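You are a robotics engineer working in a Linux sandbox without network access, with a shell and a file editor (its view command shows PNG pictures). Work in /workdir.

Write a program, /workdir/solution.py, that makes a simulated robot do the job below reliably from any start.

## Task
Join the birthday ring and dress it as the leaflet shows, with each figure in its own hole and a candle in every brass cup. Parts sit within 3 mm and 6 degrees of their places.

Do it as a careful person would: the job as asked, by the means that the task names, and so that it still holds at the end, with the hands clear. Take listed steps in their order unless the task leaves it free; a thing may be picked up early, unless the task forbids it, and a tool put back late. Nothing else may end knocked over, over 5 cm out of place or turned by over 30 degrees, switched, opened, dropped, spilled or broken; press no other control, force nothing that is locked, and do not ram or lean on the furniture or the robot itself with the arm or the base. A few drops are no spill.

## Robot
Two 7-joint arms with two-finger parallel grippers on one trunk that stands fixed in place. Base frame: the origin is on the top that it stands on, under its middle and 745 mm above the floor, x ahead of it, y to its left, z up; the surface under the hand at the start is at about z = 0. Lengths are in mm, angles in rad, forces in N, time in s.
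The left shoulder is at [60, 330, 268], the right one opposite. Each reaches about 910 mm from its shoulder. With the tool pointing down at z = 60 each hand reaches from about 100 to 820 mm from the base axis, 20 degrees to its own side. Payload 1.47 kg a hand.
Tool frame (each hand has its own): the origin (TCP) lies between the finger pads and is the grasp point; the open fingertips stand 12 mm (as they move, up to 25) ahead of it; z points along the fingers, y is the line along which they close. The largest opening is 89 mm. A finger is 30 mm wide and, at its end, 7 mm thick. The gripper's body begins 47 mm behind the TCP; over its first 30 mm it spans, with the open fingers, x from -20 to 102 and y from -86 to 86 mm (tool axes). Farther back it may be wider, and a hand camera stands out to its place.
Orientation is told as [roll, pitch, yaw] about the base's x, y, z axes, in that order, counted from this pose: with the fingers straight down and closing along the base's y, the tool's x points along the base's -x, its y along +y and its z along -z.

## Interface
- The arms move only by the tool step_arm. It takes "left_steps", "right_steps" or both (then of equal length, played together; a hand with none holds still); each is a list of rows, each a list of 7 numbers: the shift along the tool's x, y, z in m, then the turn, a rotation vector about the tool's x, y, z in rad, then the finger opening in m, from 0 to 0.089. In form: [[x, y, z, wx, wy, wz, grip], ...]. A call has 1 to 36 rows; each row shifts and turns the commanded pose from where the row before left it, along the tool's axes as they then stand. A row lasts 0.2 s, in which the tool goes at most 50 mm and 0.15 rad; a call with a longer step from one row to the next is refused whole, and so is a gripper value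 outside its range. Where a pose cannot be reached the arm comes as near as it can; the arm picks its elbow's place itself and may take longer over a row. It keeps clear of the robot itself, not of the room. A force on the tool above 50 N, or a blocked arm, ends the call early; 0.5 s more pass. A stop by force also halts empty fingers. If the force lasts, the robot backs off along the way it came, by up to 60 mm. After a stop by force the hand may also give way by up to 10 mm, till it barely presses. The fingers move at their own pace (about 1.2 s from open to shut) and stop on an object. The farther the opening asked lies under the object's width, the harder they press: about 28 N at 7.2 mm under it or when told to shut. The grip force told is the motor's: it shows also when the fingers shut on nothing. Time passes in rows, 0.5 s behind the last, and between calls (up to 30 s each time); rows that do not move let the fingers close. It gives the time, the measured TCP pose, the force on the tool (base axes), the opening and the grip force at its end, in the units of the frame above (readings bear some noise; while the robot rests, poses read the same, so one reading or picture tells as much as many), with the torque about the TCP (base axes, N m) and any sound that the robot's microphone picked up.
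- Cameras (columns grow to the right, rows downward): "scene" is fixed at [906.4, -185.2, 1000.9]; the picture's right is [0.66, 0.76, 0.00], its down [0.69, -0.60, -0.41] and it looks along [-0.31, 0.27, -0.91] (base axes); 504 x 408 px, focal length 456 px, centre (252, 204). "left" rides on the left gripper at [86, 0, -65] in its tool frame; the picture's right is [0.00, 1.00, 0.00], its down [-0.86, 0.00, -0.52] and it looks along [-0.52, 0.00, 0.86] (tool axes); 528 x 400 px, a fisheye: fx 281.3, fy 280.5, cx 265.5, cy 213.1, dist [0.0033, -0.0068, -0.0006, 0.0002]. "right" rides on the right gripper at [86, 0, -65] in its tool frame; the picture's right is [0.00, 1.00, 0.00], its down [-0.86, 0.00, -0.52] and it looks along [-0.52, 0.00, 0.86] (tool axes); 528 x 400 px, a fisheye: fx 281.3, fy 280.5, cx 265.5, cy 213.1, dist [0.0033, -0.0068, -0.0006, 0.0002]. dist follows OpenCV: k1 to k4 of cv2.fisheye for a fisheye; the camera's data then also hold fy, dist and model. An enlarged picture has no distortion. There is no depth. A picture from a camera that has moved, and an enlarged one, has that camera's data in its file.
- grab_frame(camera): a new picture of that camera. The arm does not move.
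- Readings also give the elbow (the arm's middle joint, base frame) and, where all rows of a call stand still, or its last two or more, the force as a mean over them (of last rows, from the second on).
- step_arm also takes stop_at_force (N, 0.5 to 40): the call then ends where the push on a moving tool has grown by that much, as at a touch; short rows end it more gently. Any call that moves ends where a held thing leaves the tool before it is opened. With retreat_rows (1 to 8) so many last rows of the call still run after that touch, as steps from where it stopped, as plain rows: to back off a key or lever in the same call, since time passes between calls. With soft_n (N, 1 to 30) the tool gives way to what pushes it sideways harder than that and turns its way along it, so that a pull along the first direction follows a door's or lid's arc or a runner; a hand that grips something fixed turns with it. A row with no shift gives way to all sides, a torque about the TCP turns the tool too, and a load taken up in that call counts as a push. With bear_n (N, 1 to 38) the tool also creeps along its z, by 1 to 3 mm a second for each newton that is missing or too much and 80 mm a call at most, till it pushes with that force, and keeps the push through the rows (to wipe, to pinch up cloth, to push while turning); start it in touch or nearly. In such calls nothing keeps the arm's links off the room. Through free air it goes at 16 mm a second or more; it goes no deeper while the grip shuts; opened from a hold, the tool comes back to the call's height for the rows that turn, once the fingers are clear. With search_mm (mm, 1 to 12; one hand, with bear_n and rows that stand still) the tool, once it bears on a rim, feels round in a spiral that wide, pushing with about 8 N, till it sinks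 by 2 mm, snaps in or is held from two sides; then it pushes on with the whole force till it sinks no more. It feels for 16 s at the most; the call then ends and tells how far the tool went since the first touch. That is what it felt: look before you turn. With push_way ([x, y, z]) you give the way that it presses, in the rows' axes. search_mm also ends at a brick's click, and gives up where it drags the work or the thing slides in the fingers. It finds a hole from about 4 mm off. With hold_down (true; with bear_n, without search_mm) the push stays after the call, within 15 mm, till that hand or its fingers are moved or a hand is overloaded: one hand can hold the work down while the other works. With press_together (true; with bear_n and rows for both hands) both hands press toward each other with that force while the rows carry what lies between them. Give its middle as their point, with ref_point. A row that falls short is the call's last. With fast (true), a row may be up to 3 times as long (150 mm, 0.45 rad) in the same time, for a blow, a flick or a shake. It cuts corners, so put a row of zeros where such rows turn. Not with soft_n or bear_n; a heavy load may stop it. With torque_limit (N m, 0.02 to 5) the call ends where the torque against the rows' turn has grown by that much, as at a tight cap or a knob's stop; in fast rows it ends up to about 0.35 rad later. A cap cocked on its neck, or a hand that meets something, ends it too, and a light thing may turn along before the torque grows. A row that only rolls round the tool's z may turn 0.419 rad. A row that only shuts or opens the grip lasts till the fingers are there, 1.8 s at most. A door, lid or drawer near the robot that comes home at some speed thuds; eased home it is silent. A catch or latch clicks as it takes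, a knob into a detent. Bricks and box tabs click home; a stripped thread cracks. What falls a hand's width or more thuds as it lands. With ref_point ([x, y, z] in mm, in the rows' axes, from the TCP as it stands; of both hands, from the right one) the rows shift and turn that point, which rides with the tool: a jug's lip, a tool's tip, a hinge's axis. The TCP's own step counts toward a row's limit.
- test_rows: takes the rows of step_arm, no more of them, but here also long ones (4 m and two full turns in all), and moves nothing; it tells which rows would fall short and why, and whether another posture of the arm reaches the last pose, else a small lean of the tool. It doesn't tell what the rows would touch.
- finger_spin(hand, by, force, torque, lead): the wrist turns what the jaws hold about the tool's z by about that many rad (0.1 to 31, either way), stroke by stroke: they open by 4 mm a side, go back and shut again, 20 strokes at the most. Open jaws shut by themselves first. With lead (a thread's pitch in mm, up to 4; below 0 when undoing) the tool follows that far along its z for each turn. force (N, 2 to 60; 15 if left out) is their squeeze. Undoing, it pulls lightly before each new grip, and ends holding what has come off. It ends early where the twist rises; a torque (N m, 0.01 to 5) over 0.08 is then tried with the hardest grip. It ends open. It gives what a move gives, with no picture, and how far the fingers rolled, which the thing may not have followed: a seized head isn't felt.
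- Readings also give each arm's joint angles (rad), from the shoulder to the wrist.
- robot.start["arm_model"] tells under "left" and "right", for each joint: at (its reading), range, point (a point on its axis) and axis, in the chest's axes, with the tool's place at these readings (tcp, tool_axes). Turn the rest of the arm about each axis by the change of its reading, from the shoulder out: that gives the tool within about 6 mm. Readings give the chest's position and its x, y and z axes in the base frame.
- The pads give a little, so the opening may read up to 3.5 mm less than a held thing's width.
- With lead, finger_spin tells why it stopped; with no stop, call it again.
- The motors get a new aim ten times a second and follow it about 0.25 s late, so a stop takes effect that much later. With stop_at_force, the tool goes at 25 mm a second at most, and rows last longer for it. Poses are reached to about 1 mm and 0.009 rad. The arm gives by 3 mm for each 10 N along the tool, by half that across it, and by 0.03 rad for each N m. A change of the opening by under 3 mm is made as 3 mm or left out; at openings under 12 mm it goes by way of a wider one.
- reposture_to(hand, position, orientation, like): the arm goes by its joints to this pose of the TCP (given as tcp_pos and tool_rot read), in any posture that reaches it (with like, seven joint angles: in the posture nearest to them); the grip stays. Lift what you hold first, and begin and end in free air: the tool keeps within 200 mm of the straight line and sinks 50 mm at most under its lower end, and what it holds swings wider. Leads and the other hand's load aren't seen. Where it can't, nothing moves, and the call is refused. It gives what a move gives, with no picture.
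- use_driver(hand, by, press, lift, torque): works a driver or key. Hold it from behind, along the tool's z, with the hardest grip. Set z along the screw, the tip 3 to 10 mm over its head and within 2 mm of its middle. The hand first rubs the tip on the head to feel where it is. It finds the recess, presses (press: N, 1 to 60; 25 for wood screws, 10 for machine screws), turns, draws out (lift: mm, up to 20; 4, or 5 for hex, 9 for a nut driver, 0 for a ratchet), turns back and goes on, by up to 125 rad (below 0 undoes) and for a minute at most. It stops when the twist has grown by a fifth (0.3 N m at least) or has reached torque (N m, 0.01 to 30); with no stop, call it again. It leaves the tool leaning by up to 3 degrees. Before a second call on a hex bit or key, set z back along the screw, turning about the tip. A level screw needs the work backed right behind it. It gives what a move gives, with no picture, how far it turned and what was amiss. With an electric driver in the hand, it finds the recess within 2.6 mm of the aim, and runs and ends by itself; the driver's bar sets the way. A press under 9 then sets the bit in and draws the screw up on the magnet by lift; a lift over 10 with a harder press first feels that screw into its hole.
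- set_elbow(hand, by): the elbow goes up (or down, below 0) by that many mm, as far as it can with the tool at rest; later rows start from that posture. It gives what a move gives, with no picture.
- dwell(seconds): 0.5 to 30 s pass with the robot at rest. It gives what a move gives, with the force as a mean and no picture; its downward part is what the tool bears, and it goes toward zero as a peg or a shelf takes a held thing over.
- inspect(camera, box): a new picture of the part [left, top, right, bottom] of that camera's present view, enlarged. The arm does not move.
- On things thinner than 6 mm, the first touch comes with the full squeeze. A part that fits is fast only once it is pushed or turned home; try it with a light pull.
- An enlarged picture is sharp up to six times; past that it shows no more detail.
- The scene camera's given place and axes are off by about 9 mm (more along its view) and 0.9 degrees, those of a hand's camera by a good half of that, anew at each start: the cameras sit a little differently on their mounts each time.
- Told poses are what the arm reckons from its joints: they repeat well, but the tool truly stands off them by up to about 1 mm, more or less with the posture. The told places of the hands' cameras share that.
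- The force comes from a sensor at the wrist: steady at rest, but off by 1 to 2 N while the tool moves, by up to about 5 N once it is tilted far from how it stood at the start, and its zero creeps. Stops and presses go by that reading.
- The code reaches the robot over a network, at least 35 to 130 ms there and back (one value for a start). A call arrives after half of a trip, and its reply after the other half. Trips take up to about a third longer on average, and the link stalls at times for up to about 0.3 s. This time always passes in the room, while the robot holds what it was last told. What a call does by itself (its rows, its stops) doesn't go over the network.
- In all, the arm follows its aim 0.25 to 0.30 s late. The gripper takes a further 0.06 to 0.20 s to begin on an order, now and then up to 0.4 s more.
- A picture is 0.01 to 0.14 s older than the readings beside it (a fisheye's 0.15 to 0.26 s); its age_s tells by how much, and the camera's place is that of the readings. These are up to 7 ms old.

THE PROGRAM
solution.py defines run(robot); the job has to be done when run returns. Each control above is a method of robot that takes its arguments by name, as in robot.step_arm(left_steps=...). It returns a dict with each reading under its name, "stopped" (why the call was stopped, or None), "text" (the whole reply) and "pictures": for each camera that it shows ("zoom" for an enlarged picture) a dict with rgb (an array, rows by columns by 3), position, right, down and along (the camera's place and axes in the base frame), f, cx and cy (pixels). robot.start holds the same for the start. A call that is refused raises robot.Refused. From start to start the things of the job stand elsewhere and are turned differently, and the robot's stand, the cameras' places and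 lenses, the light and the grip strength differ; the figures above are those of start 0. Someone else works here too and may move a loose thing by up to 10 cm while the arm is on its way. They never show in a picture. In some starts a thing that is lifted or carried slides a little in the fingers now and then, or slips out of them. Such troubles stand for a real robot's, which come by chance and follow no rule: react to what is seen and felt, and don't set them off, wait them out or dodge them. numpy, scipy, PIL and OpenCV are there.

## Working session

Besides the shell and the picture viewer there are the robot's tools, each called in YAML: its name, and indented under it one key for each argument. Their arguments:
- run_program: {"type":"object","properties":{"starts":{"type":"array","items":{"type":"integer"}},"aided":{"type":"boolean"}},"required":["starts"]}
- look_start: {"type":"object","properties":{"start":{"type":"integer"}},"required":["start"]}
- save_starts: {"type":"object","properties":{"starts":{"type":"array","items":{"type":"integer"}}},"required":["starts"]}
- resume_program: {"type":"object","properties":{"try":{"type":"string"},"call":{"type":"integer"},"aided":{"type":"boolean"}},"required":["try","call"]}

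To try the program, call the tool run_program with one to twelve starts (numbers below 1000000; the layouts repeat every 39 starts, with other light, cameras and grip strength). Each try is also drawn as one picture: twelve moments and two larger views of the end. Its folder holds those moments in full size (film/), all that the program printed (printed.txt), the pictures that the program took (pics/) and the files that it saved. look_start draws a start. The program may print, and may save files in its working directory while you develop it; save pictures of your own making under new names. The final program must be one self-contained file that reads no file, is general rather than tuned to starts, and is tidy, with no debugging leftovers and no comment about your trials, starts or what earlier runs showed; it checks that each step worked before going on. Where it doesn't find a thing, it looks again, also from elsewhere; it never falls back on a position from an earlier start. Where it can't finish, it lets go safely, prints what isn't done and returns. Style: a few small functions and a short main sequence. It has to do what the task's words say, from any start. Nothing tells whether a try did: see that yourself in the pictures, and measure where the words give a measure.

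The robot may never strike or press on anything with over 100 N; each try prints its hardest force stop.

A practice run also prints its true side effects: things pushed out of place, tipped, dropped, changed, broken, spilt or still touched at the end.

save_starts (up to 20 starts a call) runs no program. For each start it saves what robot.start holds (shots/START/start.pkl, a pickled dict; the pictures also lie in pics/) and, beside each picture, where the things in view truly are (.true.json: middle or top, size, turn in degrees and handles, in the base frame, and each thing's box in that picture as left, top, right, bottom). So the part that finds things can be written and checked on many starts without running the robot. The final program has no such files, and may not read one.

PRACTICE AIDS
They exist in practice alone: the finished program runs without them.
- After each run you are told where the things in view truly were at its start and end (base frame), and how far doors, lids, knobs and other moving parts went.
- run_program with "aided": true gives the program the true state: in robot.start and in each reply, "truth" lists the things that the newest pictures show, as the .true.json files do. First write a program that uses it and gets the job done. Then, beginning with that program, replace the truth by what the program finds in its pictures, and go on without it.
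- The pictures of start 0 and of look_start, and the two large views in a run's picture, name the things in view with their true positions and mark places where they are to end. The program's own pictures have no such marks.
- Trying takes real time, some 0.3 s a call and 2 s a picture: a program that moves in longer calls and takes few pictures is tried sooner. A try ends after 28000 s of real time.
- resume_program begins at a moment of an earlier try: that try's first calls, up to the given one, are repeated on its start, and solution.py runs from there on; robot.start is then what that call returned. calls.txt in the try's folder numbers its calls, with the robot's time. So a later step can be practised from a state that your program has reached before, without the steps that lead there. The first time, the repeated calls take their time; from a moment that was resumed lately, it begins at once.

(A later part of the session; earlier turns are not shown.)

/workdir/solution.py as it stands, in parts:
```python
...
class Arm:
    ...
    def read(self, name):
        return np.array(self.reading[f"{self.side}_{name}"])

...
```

View /workdir/tmp/a.png

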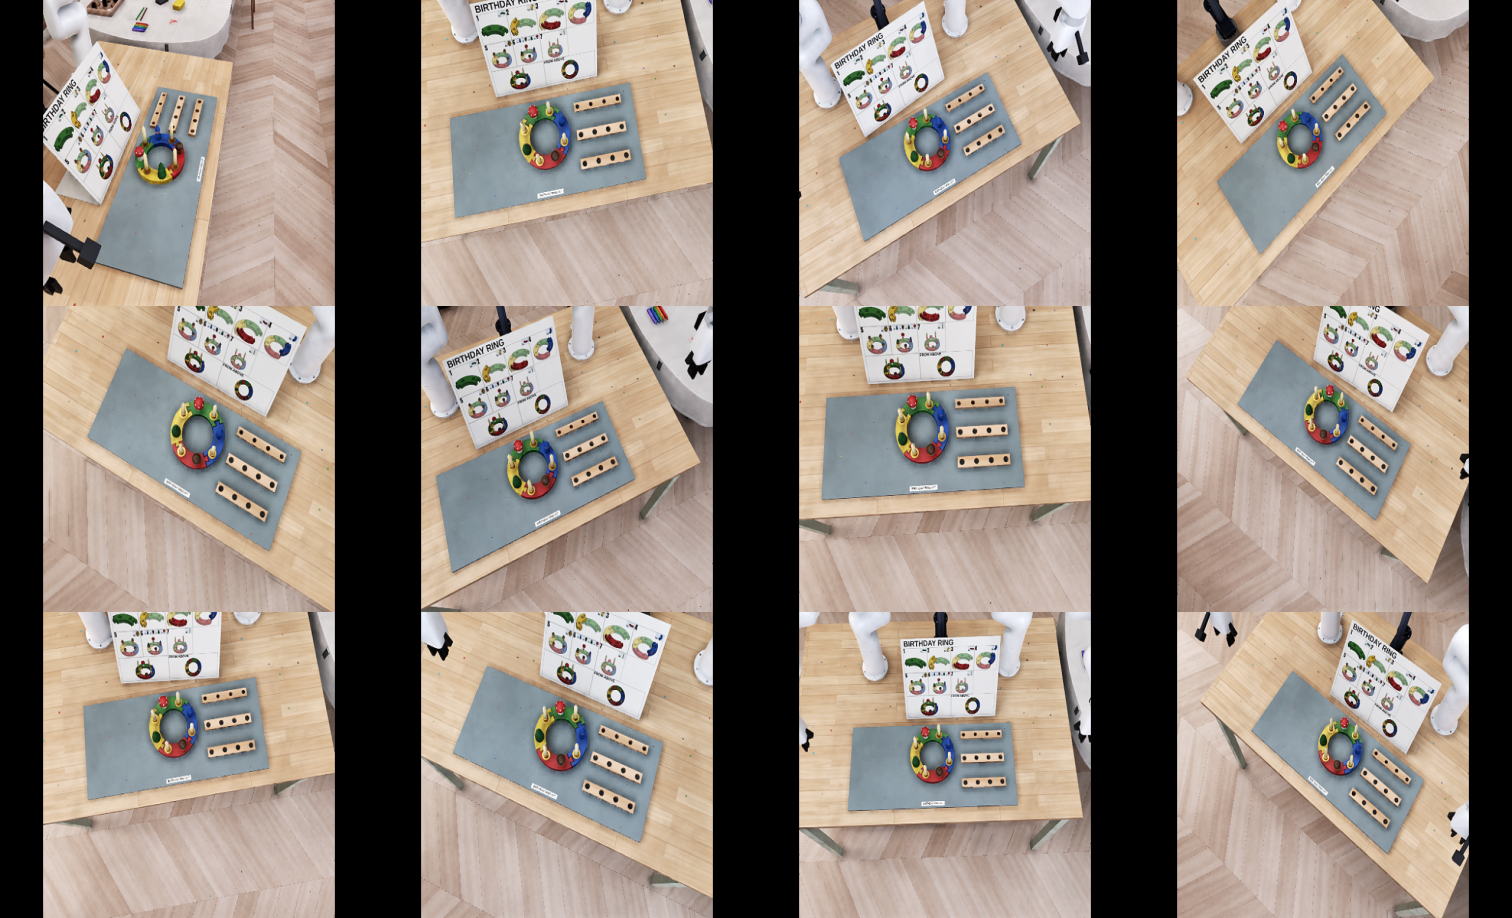

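run_program:
  starts: [182,548,549,550,554,555,556,560,561,565,566,568]

```text
start 182: the program ran to its end; ended at 1785 s after 818 calls; force stops 0; side effects: none; picture: runs/050_start182/film.png
truly, at the start (base frame, mm): yellow ring quarter middle [469.0, -265.0, 19.0], turned 90.0 degrees; red ring quarter middle [598.0, -309.0, 19.0], turned -81.0 degrees; blue ring quarter middle [341.0, -365.0, 19.0], turned -41.0 degrees; brass candle cup middle [640.0, -116.0, 14.0], turned 11.0 degrees; brass candle cup middle [397.0, 329.0, 14.0], turned -137.0 degrees; brass candle cup middle [459.0, 333.0, 14.0], turned 97.0 degrees; brass candle cup middle [593.0, 336.0, 14.0], turned 123.0 degrees; birthday candle middle [370.0, 94.0, 49.0], turned 90.0 degrees; birthday candle middle [369.0, 147.0, 49.0], turned 91.0 degrees; birthday candle middle [370.0, 202.0, 49.0], turned 90.0 degrees; birthday candle middle [370.0, 256.0, 49.0], turned 90.0 degrees; turned toadstool figure middle [504.0, 184.0, 38.0], turned 179.0 degrees; turned fir figure middle [481.0, 60.0, 44.0], turned 125.0 degrees; turned acorn figure middle [419.0, 224.0, 39.0], turned 68.0 degrees; turned gnome figure middle [395.0, 159.0, 29.0], turned -1.0 degrees; birthday ring leaflet middle [185.0, -36.0, 133.0], turned 85.0 degrees
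truly, at the end (base frame, mm): yellow ring quarter middle [446.0, -120.0, 19.0], turned 180.0 degrees; red ring quarter middle [515.0, -49.0, 19.0], turned -90.0 degrees; blue ring quarter middle [444.0, 21.0, 19.0], turned 0.0 degrees; brass candle cup middle [371.0, -20.0, 31.0], turned 24.0 degrees; brass candle cup middle [415.0, -123.0, 31.0], turned -165.0 degrees; brass candle cup middle [518.0, -80.0, 31.0], turned 83.0 degrees; brass candle cup middle [474.0, 24.0, 31.0], turned 62.0 degrees; birthday candle middle [371.0, -20.0, 71.0], turned 74.0 degrees; birthday candle middle [416.0, -123.0, 71.0], turned 41.0 degrees; birthday candle middle [518.0, -80.0, 71.0], turned 37.0 degrees; birthday candle middle [474.0, 24.0, 71.0], turned 120.0 degrees; turned toadstool figure middle [372.0, -80.0, 46.0], turned 135.0 degrees; turned fir figure middle [476.0, -123.0, 52.0], turned 124.0 degrees; turned acorn figure middle [518.0, -19.0, 47.0], turned 27.0 degrees; turned gnome figure middle [414.0, 24.0, 53.0], turned 37.0 degrees

start 548: the program ran to its end; ended at 1644 s after 728 calls; force stops 0; side effects: none; picture: runs/050_start548/film.png
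truly, at the start (base frame, mm): yellow ring quarter middle [519.0, -215.0, 19.0], turned 90.0 degrees; red ring quarter middle [693.0, -235.0, 17.0], turned 83.0 degrees; blue ring quarter middle [424.0, -215.0, 19.0], turned 90.0 degrees; brass candle cup middle [486.0, -111.0, 23.0], turned 83.0 degrees; brass candle cup middle [459.0, 207.0, 23.0], turned -124.0 degrees; brass candle cup middle [643.0, 366.0, 23.0], turned 91.0 degrees; brass candle cup middle [503.0, 382.0, 14.0], turned 0.0 degrees; birthday candle middle [420.0, 144.0, 49.0], turned 90.0 degrees; birthday candle middle [420.0, 198.0, 49.0], turned 90.0 degrees; birthday candle middle [420.0, 252.0, 49.0], turned 90.0 degrees; birthday candle middle [420.0, 306.0, 49.0], turned 90.0 degrees; turned toadstool figure middle [627.0, 261.0, 38.0], turned -72.0 degrees; turned fir figure middle [361.0, 239.0, 35.0], turned -96.0 degrees; turned acorn figure middle [467.0, 333.0, 39.0], turned -174.0 degrees; turned gnome figure middle [589.0, 360.0, 45.0], turned 20.0 degrees; green ring quarter middle [425.0, 0.0, 19.0], turned 90.0 degrees
truly, at the end (base frame, mm): yellow ring quarter middle [495.0, -70.0, 19.0], turned 179.0 degrees; red ring quarter middle [565.0, -1.0, 19.0], turned -90.0 degrees; blue ring quarter middle [495.0, 70.0, 19.0], turned -1.0 degrees; brass candle cup middle [465.0, -73.0, 31.0], turned 25.0 degrees; brass candle cup middle [422.0, 31.0, 31.0], turned -135.0 degrees; brass candle cup middle [568.0, -31.0, 31.0], turned 32.0 degrees; brass candle cup middle [526.0, 72.0, 31.0], turned -27.0 degrees; birthday candle middle [422.0, 31.0, 71.0], turned 91.0 degrees; birthday candle middle [465.0, -73.0, 71.0], turned 115.0 degrees; birthday candle middle [567.0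, -31.0, 71.0], turned 48.0 degrees; birthday candle middle [526.0, 72.0, 71.0], turned 57.0 degrees; turned toadstool figure middle [422.0, -30.0, 46.0], turned -131.0 degrees; turned fir figure middle [524.0, -73.0, 52.0], turned -160.0 degrees; turned acorn figure middle [568.0, 30.0, 47.0], turned 142.0 degrees; turned gnome figure middle [465.0, 73.0, 53.0], turned -34.0 degrees

start 549: the program ran to its end; ended at 1569 s after 718 calls; force stops 0; side effects: none; picture: runs/050_start549/film.png
truly, at the start (base frame, mm): yellow ring quarter middle [579.0, -245.0, 19.0], turned -68.0 degrees; red ring quarter middle [661.0, -81.0, 19.0], turned -51.0 degrees; blue ring quarter middle [424.0, -215.0, 19.0], turned 90.0 degrees; brass candle cup middle [688.0, 205.0, 14.0], turned -90.0 degrees; brass candle cup middle [571.0, 215.0, 24.0], turned 4.0 degrees; brass candle cup middle [517.0, 383.0, 14.0], turned -86.0 degrees; brass candle cup middle [584.0, 352.0, 23.0], turned -31.0 degrees; birthday candle middle [420.0, 144.0, 49.0], turned 90.0 degrees; birthday candle middle [420.0, 198.0, 49.0], turned 90.0 degrees; birthday candle middle [420.0, 252.0, 49.0], turned 90.0 degrees; birthday candle middle [420.0, 306.0, 49.0], turned 90.0 degrees; turned toadstool figure middle [636.0, 325.0, 38.0], turned 87.0 degrees; turned fir figure middle [544.0, 128.0, 44.0], turned -175.0 degrees; turned acorn figure middle [480.0, 313.0, 39.0], turned 73.0 degrees; turned gnome figure middle [453.0, 232.0, 45.0], turned 102.0 degrees; green ring quarter middle [425.0, 0.0, 19.0], turned 90.0 degrees
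truly, at the end (base frame, mm): yellow ring quarter middle [495.0, -70.0, 19.0], turned 179.0 degrees; red ring quarter middle [567.0, -1.0, 19.0], turned -91.0 degrees; blue ring quarter middle [497.0, 71.0, 19.0], turned -1.0 degrees; brass candle cup middle [465.0, -72.0, 31.0], turned -150.0 degrees; brass candle cup middle [424.0, 32.0, 31.0], turned -45.0 degrees; brass candle cup middle [528.0, 73.0, 31.0], turned -133.0 degrees; brass candle cup middle [569.0, -31.0, 31.0], turned -92.0 degrees; birthday candle middle [424.0, 31.0, 71.0], turned 89.0 degrees; birthday candle middle [464.0, -72.0, 71.0], turned 43.0 degrees; birthday candle middle [569.0, -32.0, 71.0], turned 40.0 degrees; birthday candle middle [527.0, 73.0, 71.0], turned 57.0 degrees; turned toadstool figure middle [423.0, -29.0, 46.0], turned 9.0 degrees; turned fir figure middle [526.0, -73.0, 52.0], turned 148.0 degrees; turned acorn figure middle [570.0, 29.0, 47.0], turned 31.0 degrees; turned gnome figure middle [468.0, 74.0, 53.0], turned 109.0 degrees

start 550: the program ran to its end; ended at 1982 s after 898 calls; force stops 0; side effects: none; picture: runs/050_start550/film.png
truly, at the start (base frame, mm): yellow ring quarter middle [618.0, -384.0, 19.0], turned 105.0 degrees; red ring quarter middle [734.0, -362.0, 18.0], turned -92.0 degrees; blue ring quarter middle [474.0, -365.0, 19.0], turned 90.0 degrees; brass candle cup middle [676.0, -60.0, 23.0], turned 7.0 degrees; brass candle cup middle [625.0, 116.0, 24.0], turned 1.0 degrees; brass candle cup middle [560.0, 243.0, 14.0], turned -40.0 degrees; brass candle cup middle [702.0, 57.0, 23.0], turned -105.0 degrees; birthday candle middle [470.0, -6.0, 49.0], turned 90.0 degrees; birthday candle middle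 [470.0, 48.0, 49.0], turned 90.0 degrees; birthday candle middle [470.0, 102.0, 49.0], turned 90.0 degrees; birthday candle middle [470.0, 156.0, 49.0], turned 90.0 degrees; turned toadstool figure middle [560.0, 102.0, 40.0], turned 90.0 degrees; turned fir figure middle [489.0, -256.0, 44.0], turned 156.0 degrees; turned acorn figure middle [497.0, 209.0, 39.0], turned -178.0 degrees; turned gnome figure middle [733.0, 167.0, 17.0], turned -123.0 degrees; birthday ring leaflet middle [287.0, -168.0, 133.0], turned 87.0 degrees
truly, at the end (base frame, mm): yellow ring quarter middle [549.0, -221.0, 19.0], turned 180.0 degrees; red ring quarter middle [619.0, -150.0, 19.0], turned -89.0 degrees; blue ring quarter middle [548.0, -81.0, 19.0], turned 0.0 degrees; brass candle cup middle [475.0, -121.0, 31.0], turned -39.0 degrees; brass candle cup middle [622.0, -180.0, 31.0], turned -53.0 degrees; brass candle cup middle [578.0, -78.0, 31.0], turned -72.0 degrees; brass candle cup middle [518.0, -223.0, 31.0], turned -158.0 degrees; birthday candle middle [475.0, -120.0, 71.0], turned 75.0 degrees; birthday candle middle [518.0, -223.0, 71.0], turned 47.0 degrees; birthday candle middle [622.0, -180.0, 71.0], turned 34.0 degrees; birthday candle middle [578.0, -77.0, 71.0], turned 48.0 degrees; turned toadstool figure middle [475.0, -181.0, 46.0], turned 57.0 degrees; turned fir figure middle [579.0, -224.0, 52.0], turned 159.0 degrees; turned acorn figure middle [622.0, -120.0, 47.0], turned -107.0 degrees; turned gnome figure middle [518.0, -78.0, 53.0], turned -141.0 degrees
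Setback: the cup is not where it was.

start 554: the program ran to its end; ended at 1801 s after 793 calls; force stops 0; side effects: none; picture: runs/050_start554/film.png
truly, at the start (base frame, mm): yellow ring quarter middle [554.0, -356.0, 19.0], turned -94.0 degrees; red ring quarter middle [701.0, -355.0, 19.0], turned -120.0 degrees; blue ring quarter middle [453.0, -420.0, 19.0], turned -96.0 degrees; brass candle cup middle [565.0, -18.0, 23.0], turned -154.0 degrees; brass candle cup middle [694.0, 95.0, 23.0], turned 110.0 degrees; brass candle cup middle [598.0, 218.0, 23.0], turned -165.0 degrees; brass candle cup middle [526.0, 174.0, 23.0], turned -118.0 degrees; birthday candle middle [470.0, 44.0, 49.0], turned 90.0 degrees; birthday candle middle [470.0, 98.0, 49.0], turned 90.0 degrees; birthday candle middle [470.0, 152.0, 49.0], turned 90.0 degrees; birthday candle middle [470.0, 206.0, 49.0], turned 90.0 degrees; turned toadstool figure middle [685.0, 259.0, 38.0], turned -150.0 degrees; turned fir figure middle [461.0, -205.0, 44.0], turned 176.0 degrees; turned acorn figure middle [490.0, 256.0, 39.0], turned 176.0 degrees; turned gnome figure middle [583.0, 269.0, 45.0], turned -39.0 degrees; birthday ring leaflet middle [303.0, -50.0, 133.0], turned 89.0 degrees
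truly, at the end (base frame, mm): yellow ring quarter middle [544.0, -169.0, 19.0], turned 179.0 degrees; red ring quarter middle [615.0, -99.0, 19.0], turned -91.0 degrees; blue ring quarter middle [544.0, -28.0, 19.0], turned -1.0 degrees; brass candle cup middle [472.0, -67.0, 31.0], turned -144.0 degrees; brass candle cup middle [513.0, -171.0, 31.0], turned 87.0 degrees; brass candle cup middle [575.0, -25.0, 31.0], turned 155.0 degrees; brass candle cup middle [617.0, -130.0, 31.0], turned -167.0 degrees; birthday candle middle [472.0, -67.0, 71.0], turned 79.0 degrees; birthday candle middle [514.0, -171.0, 71.0], turned 35.0 degrees; birthday candle middle [617.0, -129.0, 71.0], turned 46.0 degrees; birthday candle middle [575.0, -25.0, 71.0], turned 49.0 degrees; turned toadstool figure middle [471.0, -128.0, 46.0], turned 139.0 degrees; turned fir figure middle [574.0, -172.0, 52.0], turned 174.0 degrees; turned acorn figure middle [618.0, -69.0, 47.0], turned 125.0 degrees; turned gnome figure middle [515.0, -24.0, 53.0], turned -83.0 degrees
Setback: the cup is not where it was.

start 555: the program ran to its end; ended at 1767 s after 792 calls; force stops 0; side effects: none; picture: runs/050_start555/film.png
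truly, at the start (base frame, mm): yellow ring quarter middle [577.0, -235.0, 19.0], turned 102.0 degrees; red ring quarter middle [718.0, -162.0, 19.0], turned 85.0 degrees; blue ring quarter middle [451.0, -163.0, 19.0], turned 84.0 degrees; brass candle cup middle [697.0, 100.0, 23.0], turned -40.0 degrees; brass candle cup middle [690.0, 234.0, 23.0], turned -57.0 degrees; brass candle cup middle [514.0, 394.0, 14.0], turned -162.0 degrees; brass candle cup middle [650.0, 345.0, 23.0], turned -162.0 degrees; birthday candle middle [470.0, 144.0, 49.0], turned 90.0 degrees; birthday candle middle [470.0, 198.0, 49.0], turned 90.0 degrees; birthday candle middle [470.0, 252.0, 49.0], turned 90.0 degrees; birthday candle middle [470.0, 306.0, 49.0], turned 90.0 degrees; turned toadstool figure middle [617.0, 287.0, 38.0], turned -7.0 degrees; turned fir figure middle [598.0, 142.0, 44.0], turned -158.0 degrees; turned acorn figure middle [688.0, 398.0, 30.0], turned 144.0 degrees; turned gnome figure middle [602.0, 394.0, 36.0], turned 38.0 degrees; birthday ring leaflet middle [297.0, 9.0, 133.0], turned 91.0 degrees
truly, at the end (base frame, mm): yellow ring quarter middle [546.0, -72.0, 19.0], turned 180.0 degrees; red ring quarter middle [617.0, -1.0, 19.0], turned -90.0 degrees; blue ring quarter middle [546.0, 68.0, 19.0], turned 0.0 degrees; brass candle cup middle [473.0, 28.0, 31.0], turned -53.0 degrees; brass candle cup middle [515.0, -75.0, 31.0], turned -115.0 degrees; brass candle cup middle [576.0, 71.0, 31.0], turned 160.0 degrees; brass candle cup middle [619.0, -31.0, 31.0], turned 144.0 degrees; birthday candle middle [472.0, 28.0, 71.0], turned 79.0 degrees; birthday candle middle [515.0, -74.0, 71.0], turned 54.0 degrees; birthday candle middle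 [620.0, -31.0, 71.0], turned 48.0 degrees; birthday candle middle [576.0, 71.0, 71.0], turned 62.0 degrees; turned toadstool figure middle [473.0, -32.0, 46.0], turned -64.0 degrees; turned fir figure middle [576.0, -75.0, 52.0], turned 169.0 degrees; turned acorn figure middle [619.0, 29.0, 47.0], turned 79.0 degrees; turned gnome figure middle [515.0, 70.0, 53.0], turned -98.0 degrees
Setback: the gnome has slipped.

start 556: the program ran to its end; ended at 1947 s after 872 calls; force stops 0; side effects: none; picture: runs/050_start556/film.png
truly, at the start (base frame, mm): yellow ring quarter middle [567.0, -308.0, 19.0], turned -101.0 degrees; red ring quarter middle [685.0, -17.0, 19.0], turned -153.0 degrees; blue ring quarter middle [474.0, -215.0, 19.0], turned 90.0 degrees; brass candle cup middle [672.0, 121.0, 24.0], turned 3.0 degrees; brass candle cup middle [624.0, 199.0, 24.0], turned 41.0 degrees; brass candle cup middle [646.0, 384.0, 13.0], turned -38.0 degrees; brass candle cup middle [609.0, 309.0, 23.0], turned 69.0 degrees; birthday candle middle [470.0, 144.0, 49.0], turned 90.0 degrees; birthday candle middle [470.0, 198.0, 49.0], turned 90.0 degrees; birthday candle middle [470.0, 252.0, 49.0], turned 90.0 degrees; birthday candle middle [470.0, 306.0, 49.0], turned 90.0 degrees; turned toadstool figure middle [543.0, 336.0, 38.0], turned -107.0 degrees; turned fir figure middle [547.0, 88.0, 44.0], turned -133.0 degrees; turned acorn figure middle [523.0, 403.0, 30.0], turned -41.0 degrees; turned gnome figure middle [506.0, 214.0, 45.0], turned -126.0 degrees; birthday ring leaflet middle [287.0, 22.0, 133.0], turned 95.0 degrees
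truly, at the end (base frame, mm): yellow ring quarter middle [546.0, -70.0, 19.0], turned 180.0 degrees; red ring quarter middle [618.0, 0.0, 19.0], turned -90.0 degrees; blue ring quarter middle [547.0, 71.0, 19.0], turned 0.0 degrees; brass candle cup middle [475.0, 31.0, 31.0], turned -128.0 degrees; brass candle cup middle [516.0, -73.0, 31.0], turned -7.0 degrees; brass candle cup middle [578.0, 74.0, 31.0], turned 143.0 degrees; brass candle cup middle [620.0, -30.0, 31.0], turned 22.0 degrees; birthday candle middle [475.0, 31.0, 71.0], turned 80.0 degrees; birthday candle middle [516.0, -73.0, 71.0], turned 49.0 degrees; birthday candle middle [620.0, -29.0, 71.0], turned 40.0 degrees; birthday candle middle [577.0, 74.0, 71.0], turned 59.0 degrees; turned toadstool figure middle [473.0, -30.0, 46.0], turned -171.0 degrees; turned fir figure middle [576.0, -73.0, 52.0], turned 180.0 degrees; turned acorn figure middle [621.0, 31.0, 47.0], turned -83.0 degrees; turned gnome figure middle [517.0, 73.0, 53.0], turned -136.0 degrees
Setback: the cup is not where it was.

start 560: the program ran to its end; ended at 1737 s after 779 calls; force stops 0; side effects: none; picture: runs/050_start560/film.png
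truly, at the start (base frame, mm): yellow ring quarter middle [575.0, -366.0, 19.0], turned -36.0 degrees; red ring quarter middle [706.0, -274.0, 19.0], turned -89.0 degrees; blue ring quarter middle [447.0, -300.0, 19.0], turned -96.0 degrees; brass candle cup middle [614.0, 21.0, 23.0], turned 150.0 degrees; brass candle cup middle [650.0, 148.0, 25.0], turned 90.0 degrees; brass candle cup middle [535.0, 292.0, 23.0], turned 94.0 degrees; brass candle cup middle [485.0, 308.0, 23.0], turned 121.0 degrees; birthday candle middle [470.0, 94.0, 49.0], turned 90.0 degrees; birthday candle middle [470.0, 148.0, 49.0], turned 90.0 degrees; birthday candle middle [470.0, 202.0, 49.0], turned 90.0 degrees; birthday candle middle [470.0, 256.0, 49.0], turned 90.0 degrees; turned toadstool figure middle [669.0, 317.0, 38.0], turned 141.0 degrees; turned fir figure middle [718.0, -120.0, 44.0], turned -152.0 degrees; turned acorn figure middle [604.0, 308.0, 39.0], turned -150.0 degrees; turned gnome figure middle [607.0, 169.0, 45.0], turned -168.0 degrees; birthday ring leaflet middle [285.0, -57.0, 133.0], turned 90.0 degrees
truly, at the end (base frame, mm): yellow ring quarter middle [546.0, -120.0, 19.0], turned 180.0 degrees; red ring quarter middle [616.0, -49.0, 19.0], turned -90.0 degrees; blue ring quarter middle [545.0, 21.0, 19.0], turned 0.0 degrees; brass candle cup middle [472.0, -19.0, 31.0], turned 156.0 degrees; brass candle cup middle [515.0, -123.0, 31.0], turned 38.0 degrees; brass candle cup middle [619.0, -80.0, 31.0], turned 69.0 degrees; brass candle cup middle [575.0, 24.0, 31.0], turned 84.0 degrees; birthday candle middle [471.0, -19.0, 71.0], turned 74.0 degrees; birthday candle middle [515.0, -123.0, 71.0], turned 49.0 degrees; birthday candle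 middle [619.0, -80.0, 71.0], turned 40.0 degrees; birthday candle middle [574.0, 24.0, 71.0], turned 50.0 degrees; turned toadstool figure middle [472.0, -80.0, 46.0], turned 66.0 degrees; turned fir figure middle [576.0, -123.0, 52.0], turned -175.0 degrees; turned acorn figure middle [618.0, -19.0, 47.0], turned 169.0 degrees; turned gnome figure middle [515.0, 24.0, 53.0], turned 164.0 degrees
Setback: the cup has slipped.

start 561: the program ran to its end; ended at 1586 s after 726 calls; force stops 0; side effects: none; picture: runs/050_start561/film.png
truly, at the start (base frame, mm): yellow ring quarter middle [569.0, -265.0, 19.0], turned 90.0 degrees; red ring quarter middle [707.0, -92.0, 19.0], turned -21.0 degrees; blue ring quarter middle [414.0, -357.0, 18.0], turned -80.0 degrees; brass candle cup middle [706.0, 142.0, 23.0], turned 36.0 degrees; brass candle cup middle [569.0, 352.0, 14.0], turned -51.0 degrees; brass candle cup middle [650.0, 202.0, 25.0], turned 90.0 degrees; brass candle cup middle [663.0, 288.0, 23.0], turned 99.0 degrees; birthday candle middle [470.0, 94.0, 49.0], turned 90.0 degrees; birthday candle middle [470.0, 148.0, 49.0], turned 90.0 degrees; birthday candle middle [470.0, 202.0, 49.0], turned 90.0 degrees; birthday candle middle [470.0, 256.0, 49.0], turned 90.0 degrees; turned toadstool figure middle [560.0, 202.0, 40.0], turned 90.0 degrees; turned fir figure middle [606.0, 87.0, 44.0], turned -97.0 degrees; turned acorn figure middle [487.0, 337.0, 30.0], turned 87.0 degrees; turned gnome figure middle [541.0, 298.0, 45.0], turned -95.0 degrees; birthday ring leaflet middle [281.0, 3.0, 133.0], turned 83.0 degrees
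truly, at the end (base frame, mm): yellow ring quarter middle [546.0, -120.0, 19.0], turned 180.0 degrees; red ring quarter middle [617.0, -50.0, 19.0], turned -90.0 degrees; blue ring quarter middle [547.0, 21.0, 19.0], turned -1.0 degrees; brass candle cup middle [472.0, -19.0, 31.0], turned -12.0 degrees; brass candle cup middle [577.0, 24.0, 31.0], turned -83.0 degrees; brass candle cup middle [516.0, -123.0, 31.0], turned 23.0 degrees; brass candle cup middle [619.0, -80.0, 31.0], turned 37.0 degrees; birthday candle middle [472.0, -20.0, 71.0], turned 75.0 degrees; birthday candle middle [516.0, -123.0, 71.0], turned 45.0 degrees; birthday candle middle [619.0, -80.0, 71.0], turned 38.0 degrees; birthday candle middle [577.0, 24.0, 71.0], turned 53.0 degrees; turned toadstool figure middle [472.0, -80.0, 46.0], turned 49.0 degrees; turned fir figure middle [576.0, -123.0, 52.0], turned -128.0 degrees; turned acorn figure middle [620.0, -20.0, 47.0], turned 36.0 degrees; turned gnome figure middle [517.0, 24.0, 53.0], turned -128.0 degrees

start 565: the program ran to its end; ended at 1581 s after 722 calls; force stops 0; side effects: none; picture: runs/050_start565/film.png
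truly, at the start (base frame, mm): yellow ring quarter middle [519.0, -265.0, 19.0], turned 90.0 degrees; red ring quarter middle [686.0, -278.0, 18.0], turned 70.0 degrees; blue ring quarter middle [409.0, -218.0, 19.0], turned -123.0 degrees; brass candle cup middle [711.0, -31.0, 14.0], turned -85.0 degrees; brass candle cup middle [652.0, 198.0, 23.0], turned 80.0 degrees; brass candle cup middle [535.0, 158.0, 24.0], turned -144.0 degrees; brass candle cup middle [650.0, 334.0, 14.0], turned 53.0 degrees; birthday candle middle [420.0, 94.0, 49.0], turned 90.0 degrees; birthday candle middle [420.0, 148.0, 49.0], turned 90.0 degrees; birthday candle middle [420.0, 202.0, 49.0], turned 90.0 degrees; birthday candle middle [420.0, 256.0, 49.0], turned 90.0 degrees; turned toadstool figure middle [514.0, 334.0, 29.0], turned 96.0 degrees; turned fir figure middle [668.0, -96.0, 44.0], turned -149.0 degrees; turned acorn figure middle [466.0, 352.0, 14.0], turned 14.0 degrees; turned gnome figure middle [551.0, 267.0, 45.0], turned 149.0 degrees; green ring quarter middle [425.0, -50.0, 19.0], turned 90.0 degrees
truly, at the end (base frame, mm): yellow ring quarter middle [494.0, -120.0, 19.0], turned 180.0 degrees; red ring quarter middle [565.0, -50.0, 19.0], turned -90.0 degrees; blue ring quarter middle [495.0, 21.0, 19.0], turned 0.0 degrees; brass candle cup middle [463.0, -122.0, 31.0], turned 53.0 degrees; brass candle cup middle [567.0, -80.0, 31.0], turned 37.0 degrees; brass candle cup middle [422.0, -19.0, 31.0], turned -172.0 degrees; brass candle cup middle [525.0, 24.0, 31.0], turned -3.0 degrees; birthday candle middle [422.0, -19.0, 71.0], turned 91.0 degrees; birthday candle middle [464.0, -122.0, 71.0], turned 44.0 degrees; birthday candle middle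 [567.0, -80.0, 71.0], turned 33.0 degrees; birthday candle middle [525.0, 24.0, 71.0], turned 48.0 degrees; turned toadstool figure middle [422.0, -79.0, 46.0], turned 27.0 degrees; turned fir figure middle [524.0, -122.0, 52.0], turned -171.0 degrees; turned acorn figure middle [567.0, -20.0, 47.0], turned 127.0 degrees; turned gnome figure middle [465.0, 24.0, 53.0], turned 100.0 degrees

start 566: the program ran to its end; ended at 2143 s after 899 calls; force stops 0; side effects: none; picture: runs/050_start566/film.png
truly, at the start (base frame, mm): yellow ring quarter middle [698.0, -457.0, 19.0], turned 41.0 degrees; red ring quarter middle [706.0, -266.0, 19.0], turned 48.0 degrees; blue ring quarter middle [472.0, -338.0, 19.0], turned 60.0 degrees; brass candle cup middle [763.0, -145.0, 14.0], turned 68.0 degrees; brass candle cup middle [687.0, 250.0, 14.0], turned 26.0 degrees; brass candle cup middle [696.0, 49.0, 23.0], turned 168.0 degrees; brass candle cup middle [596.0, 229.0, 14.0], turned -52.0 degrees; birthday candle middle [470.0, -6.0, 49.0], turned 90.0 degrees; birthday candle middle [470.0, 48.0, 49.0], turned 90.0 degrees; birthday candle middle [470.0, 102.0, 49.0], turned 90.0 degrees; birthday candle middle [470.0, 156.0, 49.0], turned 90.0 degrees; turned toadstool figure middle [594.0, 135.0, 38.0], turned 124.0 degrees; turned fir figure middle [587.0, 25.0, 31.0], turned -121.0 degrees; turned acorn figure middle [698.0, 102.0, 39.0], turned -48.0 degrees; turned gnome figure middle [528.0, 270.0, 12.0], turned 163.0 degrees; birthday ring leaflet middle [278.0, -117.0, 133.0], turned 93.0 degrees
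truly, at the end (base frame, mm): yellow ring quarter middle [546.0, -221.0, 19.0], turned -180.0 degrees; red ring quarter middle [615.0, -150.0, 19.0], turned -90.0 degrees; blue ring quarter middle [544.0, -79.0, 19.0], turned 0.0 degrees; brass candle cup middle [515.0, -223.0, 31.0], turned -127.0 degrees; brass candle cup middle [575.0, -77.0, 31.0], turned 111.0 degrees; brass candle cup middle [472.0, -120.0, 31.0], turned 130.0 degrees; brass candle cup middle [618.0, -180.0, 31.0], turned 54.0 degrees; birthday candle middle [472.0, -120.0, 71.0], turned 75.0 degrees; birthday candle middle [515.0, -223.0, 71.0], turned 48.0 degrees; birthday candle middle [617.0, -180.0, 71.0], turned 36.0 degrees; birthday candle middle [575.0, -77.0, 71.0], turned 53.0 degrees; turned toadstool figure middle [472.0, -180.0, 46.0], turned 77.0 degrees; turned fir figure middle [576.0, -224.0, 52.0], turned 174.0 degrees; turned acorn figure middle [618.0, -120.0, 47.0], turned -106.0 degrees; turned gnome figure middle [514.0, -77.0, 53.0], turned 32.0 degrees
Setback: the left hand did not get there: there is no way.

start 568: the program ran to its end; ended at 1580 s after 707 calls; force stops 0; side effects: none; picture: runs/050_start568/film.png
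truly, at the start (base frame, mm): yellow ring quarter middle [631.0, -313.0, 19.0], turned -34.0 degrees; red ring quarter middle [725.0, -3.0, 19.0], turned 72.0 degrees; blue ring quarter middle [457.0, -372.0, 19.0], turned -64.0 degrees; brass candle cup middle [724.0, 310.0, 23.0], turned 4.0 degrees; brass candle cup middle [659.0, 317.0, 23.0], turned 17.0 degrees; brass candle cup middle [704.0, 222.0, 23.0], turned 144.0 degrees; brass candle cup middle [650.0, 256.0, 25.0], turned 90.0 degrees; birthday candle middle [470.0, 94.0, 49.0], turned 90.0 degrees; birthday candle middle [470.0, 148.0, 49.0], turned 90.0 degrees; birthday candle middle [470.0, 202.0, 49.0], turned 90.0 degrees; birthday candle middle [470.0, 256.0, 49.0], turned 90.0 degrees; turned toadstool figure middle [518.0, 225.0, 38.0], turned 97.0 degrees; turned fir figure middle [618.0, 7.0, 23.0], turned -177.0 degrees; turned acorn figure middle [527.0, 352.0, 30.0], turned 46.0 degrees; turned gnome figure middle [610.0, 290.0, 45.0], turned -91.0 degrees; birthday ring leaflet middle [281.0, 4.0, 133.0], turned 88.0 degrees
truly, at the end (base frame, mm): yellow ring quarter middle [544.0, -120.0, 19.0], turned 179.0 degrees; red ring quarter middle [616.0, -50.0, 19.0], turned -91.0 degrees; blue ring quarter middle [546.0, 22.0, 19.0], turned -1.0 degrees; brass candle cup middle [577.0, 24.0, 31.0], turned -49.0 degrees; brass candle cup middle [617.0, -81.0, 31.0], turned -47.0 degrees; brass candle cup middle [514.0, -122.0, 31.0], turned 82.0 degrees; brass candle cup middle [472.0, -16.0, 31.0], turned 34.0 degrees; birthday candle middle [472.0, -17.0, 71.0], turned 82.0 degrees; birthday candle middle [514.0, -122.0, 71.0], turned 50.0 degrees; birthday candle middle [617.0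, -81.0, 71.0], turned 42.0 degrees; birthday candle middle [577.0, 25.0, 71.0], turned 49.0 degrees; turned toadstool figure middle [471.0, -77.0, 46.0], turned 66.0 degrees; turned fir figure middle [573.0, -123.0, 52.0], turned 168.0 degrees; turned acorn figure middle [619.0, -20.0, 47.0], turned 15.0 degrees; turned gnome figure middle [517.0, 25.0, 53.0], turned -135.0 degrees
```

```bash
cd /workdir && python - <<'E'
s=open('e77.py').read()
a=s.index('E={');b=s.index('pol=')
E='''E={182:"446 -120 180 515 -49 -90 444 21 0|371 -20 415 -123 518 -80 474 24|371 -20 416 -123 518 -80 474 24|372 -80 476 -123 518 -19 414 24",
548:"495 -70 179 565 -1 -90 495 70 -1|465 -73 422 31 568 -31 526 72|422 31 465 -73 567 -31 526 72|422 -30 524 -73 568 30 465 73",
549:"495 -70 179 567 -1 -91 497 71 -1|465 -72 424 32 528 73 569 -31|424 31 464 -72 569 -32 527 73|423 -29 526 -73 570 29 468 74",
550:"549 -221 180 619 -150 -89 548 -81 0|475 -121 622 -180 578 -78 518 -223|475 -120 518 -223 622 -180 578 -77|475 -181 579 -224 622 -120 518 -78",
554:"544 -169 179 615 -99 -91 544 -28 -1|472 -67 513 -171 575 -25 617 -130|472 -67 514 -171 617 -129 575 -25|471 -128 574 -172 618 -69 515 -24",
555:"546 -72 180 617 -1 -90 546 68 0|473 28 515 -75 576 71 619 -31|472 28 515 -74 620 -31 576 71|473 -32 576 -75 619 29 515 70",
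556:"546 -70 180 618 0 -90 547 71 0|475 31 516 -73 578 74 620 -30|475 31 516 -73 620 -29 577 74|473 -30 576 -73 621 31 517 73",
560:"546 -120 180 616 -49 -90 545 21 0|472 -19 515 -123 619 -80 575 24|471 -19 515 -123 619 -80 574 24|472 -80 576 -123 618 -19 515 24",
561:"546 -120 180 617 -50 -90 547 21 -1|472 -19 577 24 516 -123 619 -80|472 -20 516 -123 619 -80 577 24|472 -80 576 -123 620 -20 517 24",
565:"494 -120 180 565 -50 -90 495 21 0|463 -122 567 -80 422 -19 525 24|422 -19 464 -122 567 -80 525 24|422 -79 524 -122 567 -20 465 24",
566:"546 -221 -180 615 -150 -90 544 -79 0|515 -223 575 -77 472 -120 618 -180|472 -120 515 -223 617 -180 575 -77|472 -180 576 -224 618 -120 514 -77",
568:"544 -120 179 616 -50 -91 546 22 -1|577 24 617 -81 514 -122 472 -16|472 -17 514 -122 617 -81 577 25|471 -77 573 -123 619 -20 517 25"}
'''
exec(s[:a]+E+s[b:])
E
grep -H . runs/049_start*/printed.txt runs/050_start*/printed.txt | sed 's/runs.//;s/.printed.txt//'
cmp solution.py tmp/final_049.py && cmp solution.py runs/050_start568/solution.py && echo "file on disk = file tried"
python - <<'E'
import cv2,glob,numpy as np
ims=[cv2.resize(cv2.imread(sorted(glob.glob(d+'/film/*'))[-1]),(378,306),interpolation=cv2.INTER_AREA) for d in sorted(glob.glob('/workdir/runs/050_start*'))]
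cv2.imwrite('/workdir/tmp/a.png',np.vstack([np.hstack(ims[i:i+4]) for i in range(0,12,4)]))
E
```

```text
182 worst mm 0.9 worst deg 0.5 | ring moved [-0.2  0.4] turned 0.5
548 worst mm 0.8 worst deg 0.6 | ring moved [-0.  -0.2] turned -0.4
549 worst mm 0.9 worst deg 0.0 | ring moved [1.4 0.3] turned -1.0
550 worst mm 0.9 worst deg 0.7 | ring moved [ 3.4 -0.5] turned 0.3
554 worst mm 1.1 worst deg 0.4 | ring moved [-0.6  1.8] turned -0.6
555 worst mm 1.3 worst deg 0.2 | ring moved [ 0.8 -1.8] turned 0.2
556 worst mm 1.1 worst deg 0.2 | ring moved [2.  0.5] turned -0.2
560 worst mm 1.2 worst deg 0.2 | ring moved [0.2 0.5] turned 0.2
561 worst mm 1.5 worst deg 0.8 | ring moved [1.2 0.3] turned -0.2
565 worst mm 0.8 worst deg 0.4 | ring moved [-0.6  0.7] turned -0.4
566 worst mm 1.2 worst deg 0.2 | ring moved [-0.1 -0.1] turned 0.2
568 worst mm 1.5 worst deg 0.2 | ring moved [0.  1.2] turned -1.2
049_start474:Setback: the cup is not where it was.
049_start514:Setback: the blue quarter has slipped.
049_start518:Setback: the yellow quarter has slipped.
049_start518:Setback: the cup has slipped.
049_start520:Setback: the acorn is not where it was.
049_start533:Setback: the cup is not where it was.
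049_start533:Setback: the left hand did not get there: it fell short.
049_start541:Setback: the cup has slipped.
050_start550:Setback: the cup is not where it was.
050_start554:Setback: the cup is not where it was.
050_start555:Setback: the gnome has slipped.
050_start556:Setback: the cup is not where it was.
050_start560:Setback: the cup has slipped.
050_start566:Setback: the left hand did not get there: there is no way.
file on disk = file tried
```

View /workdir/tmp/a.png

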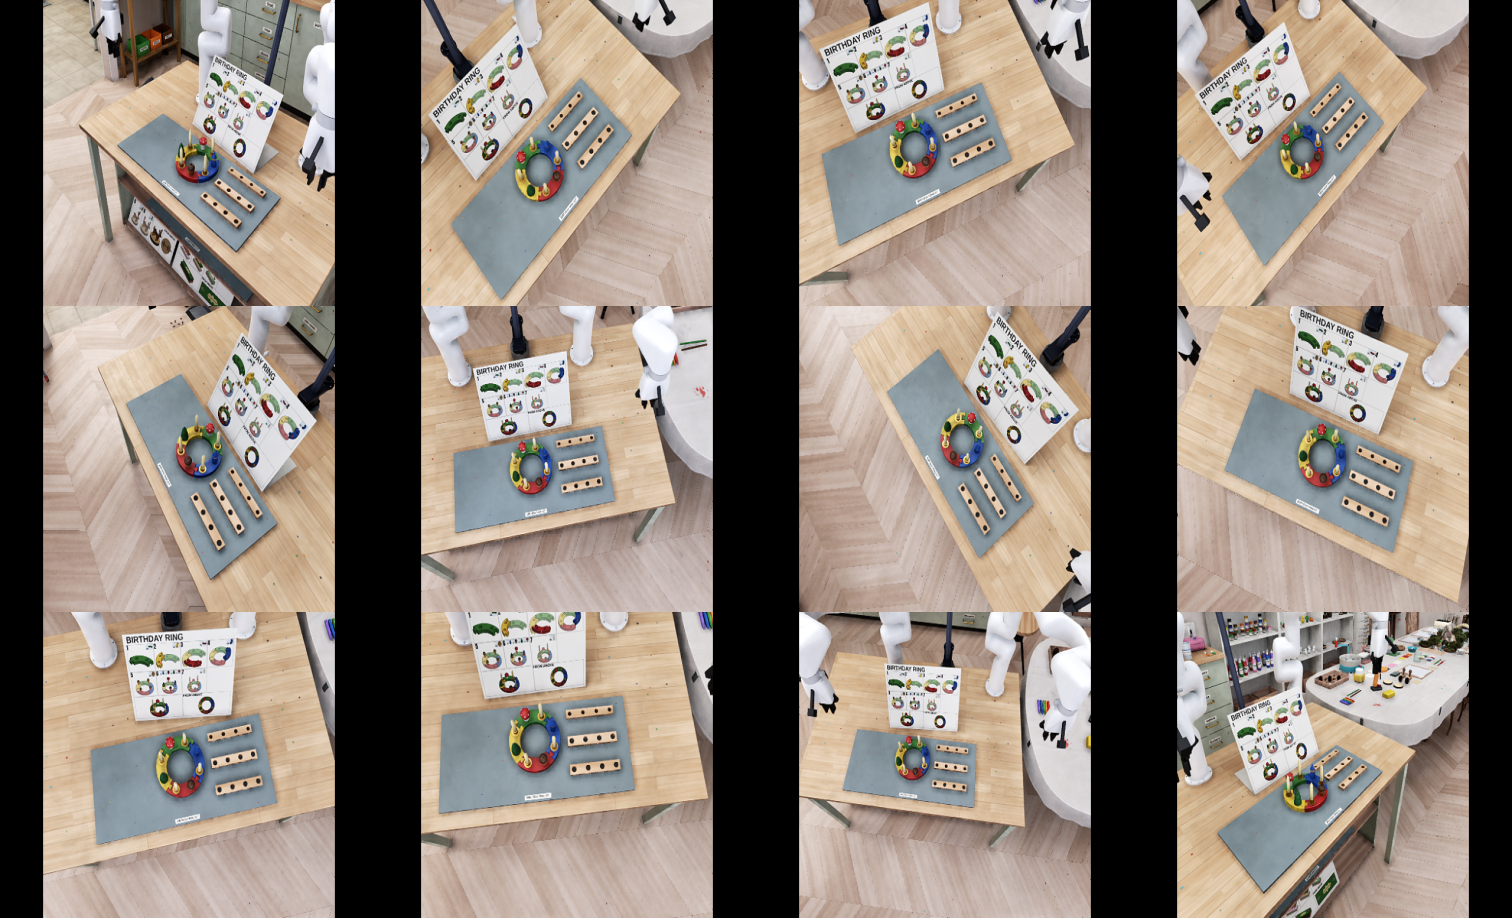

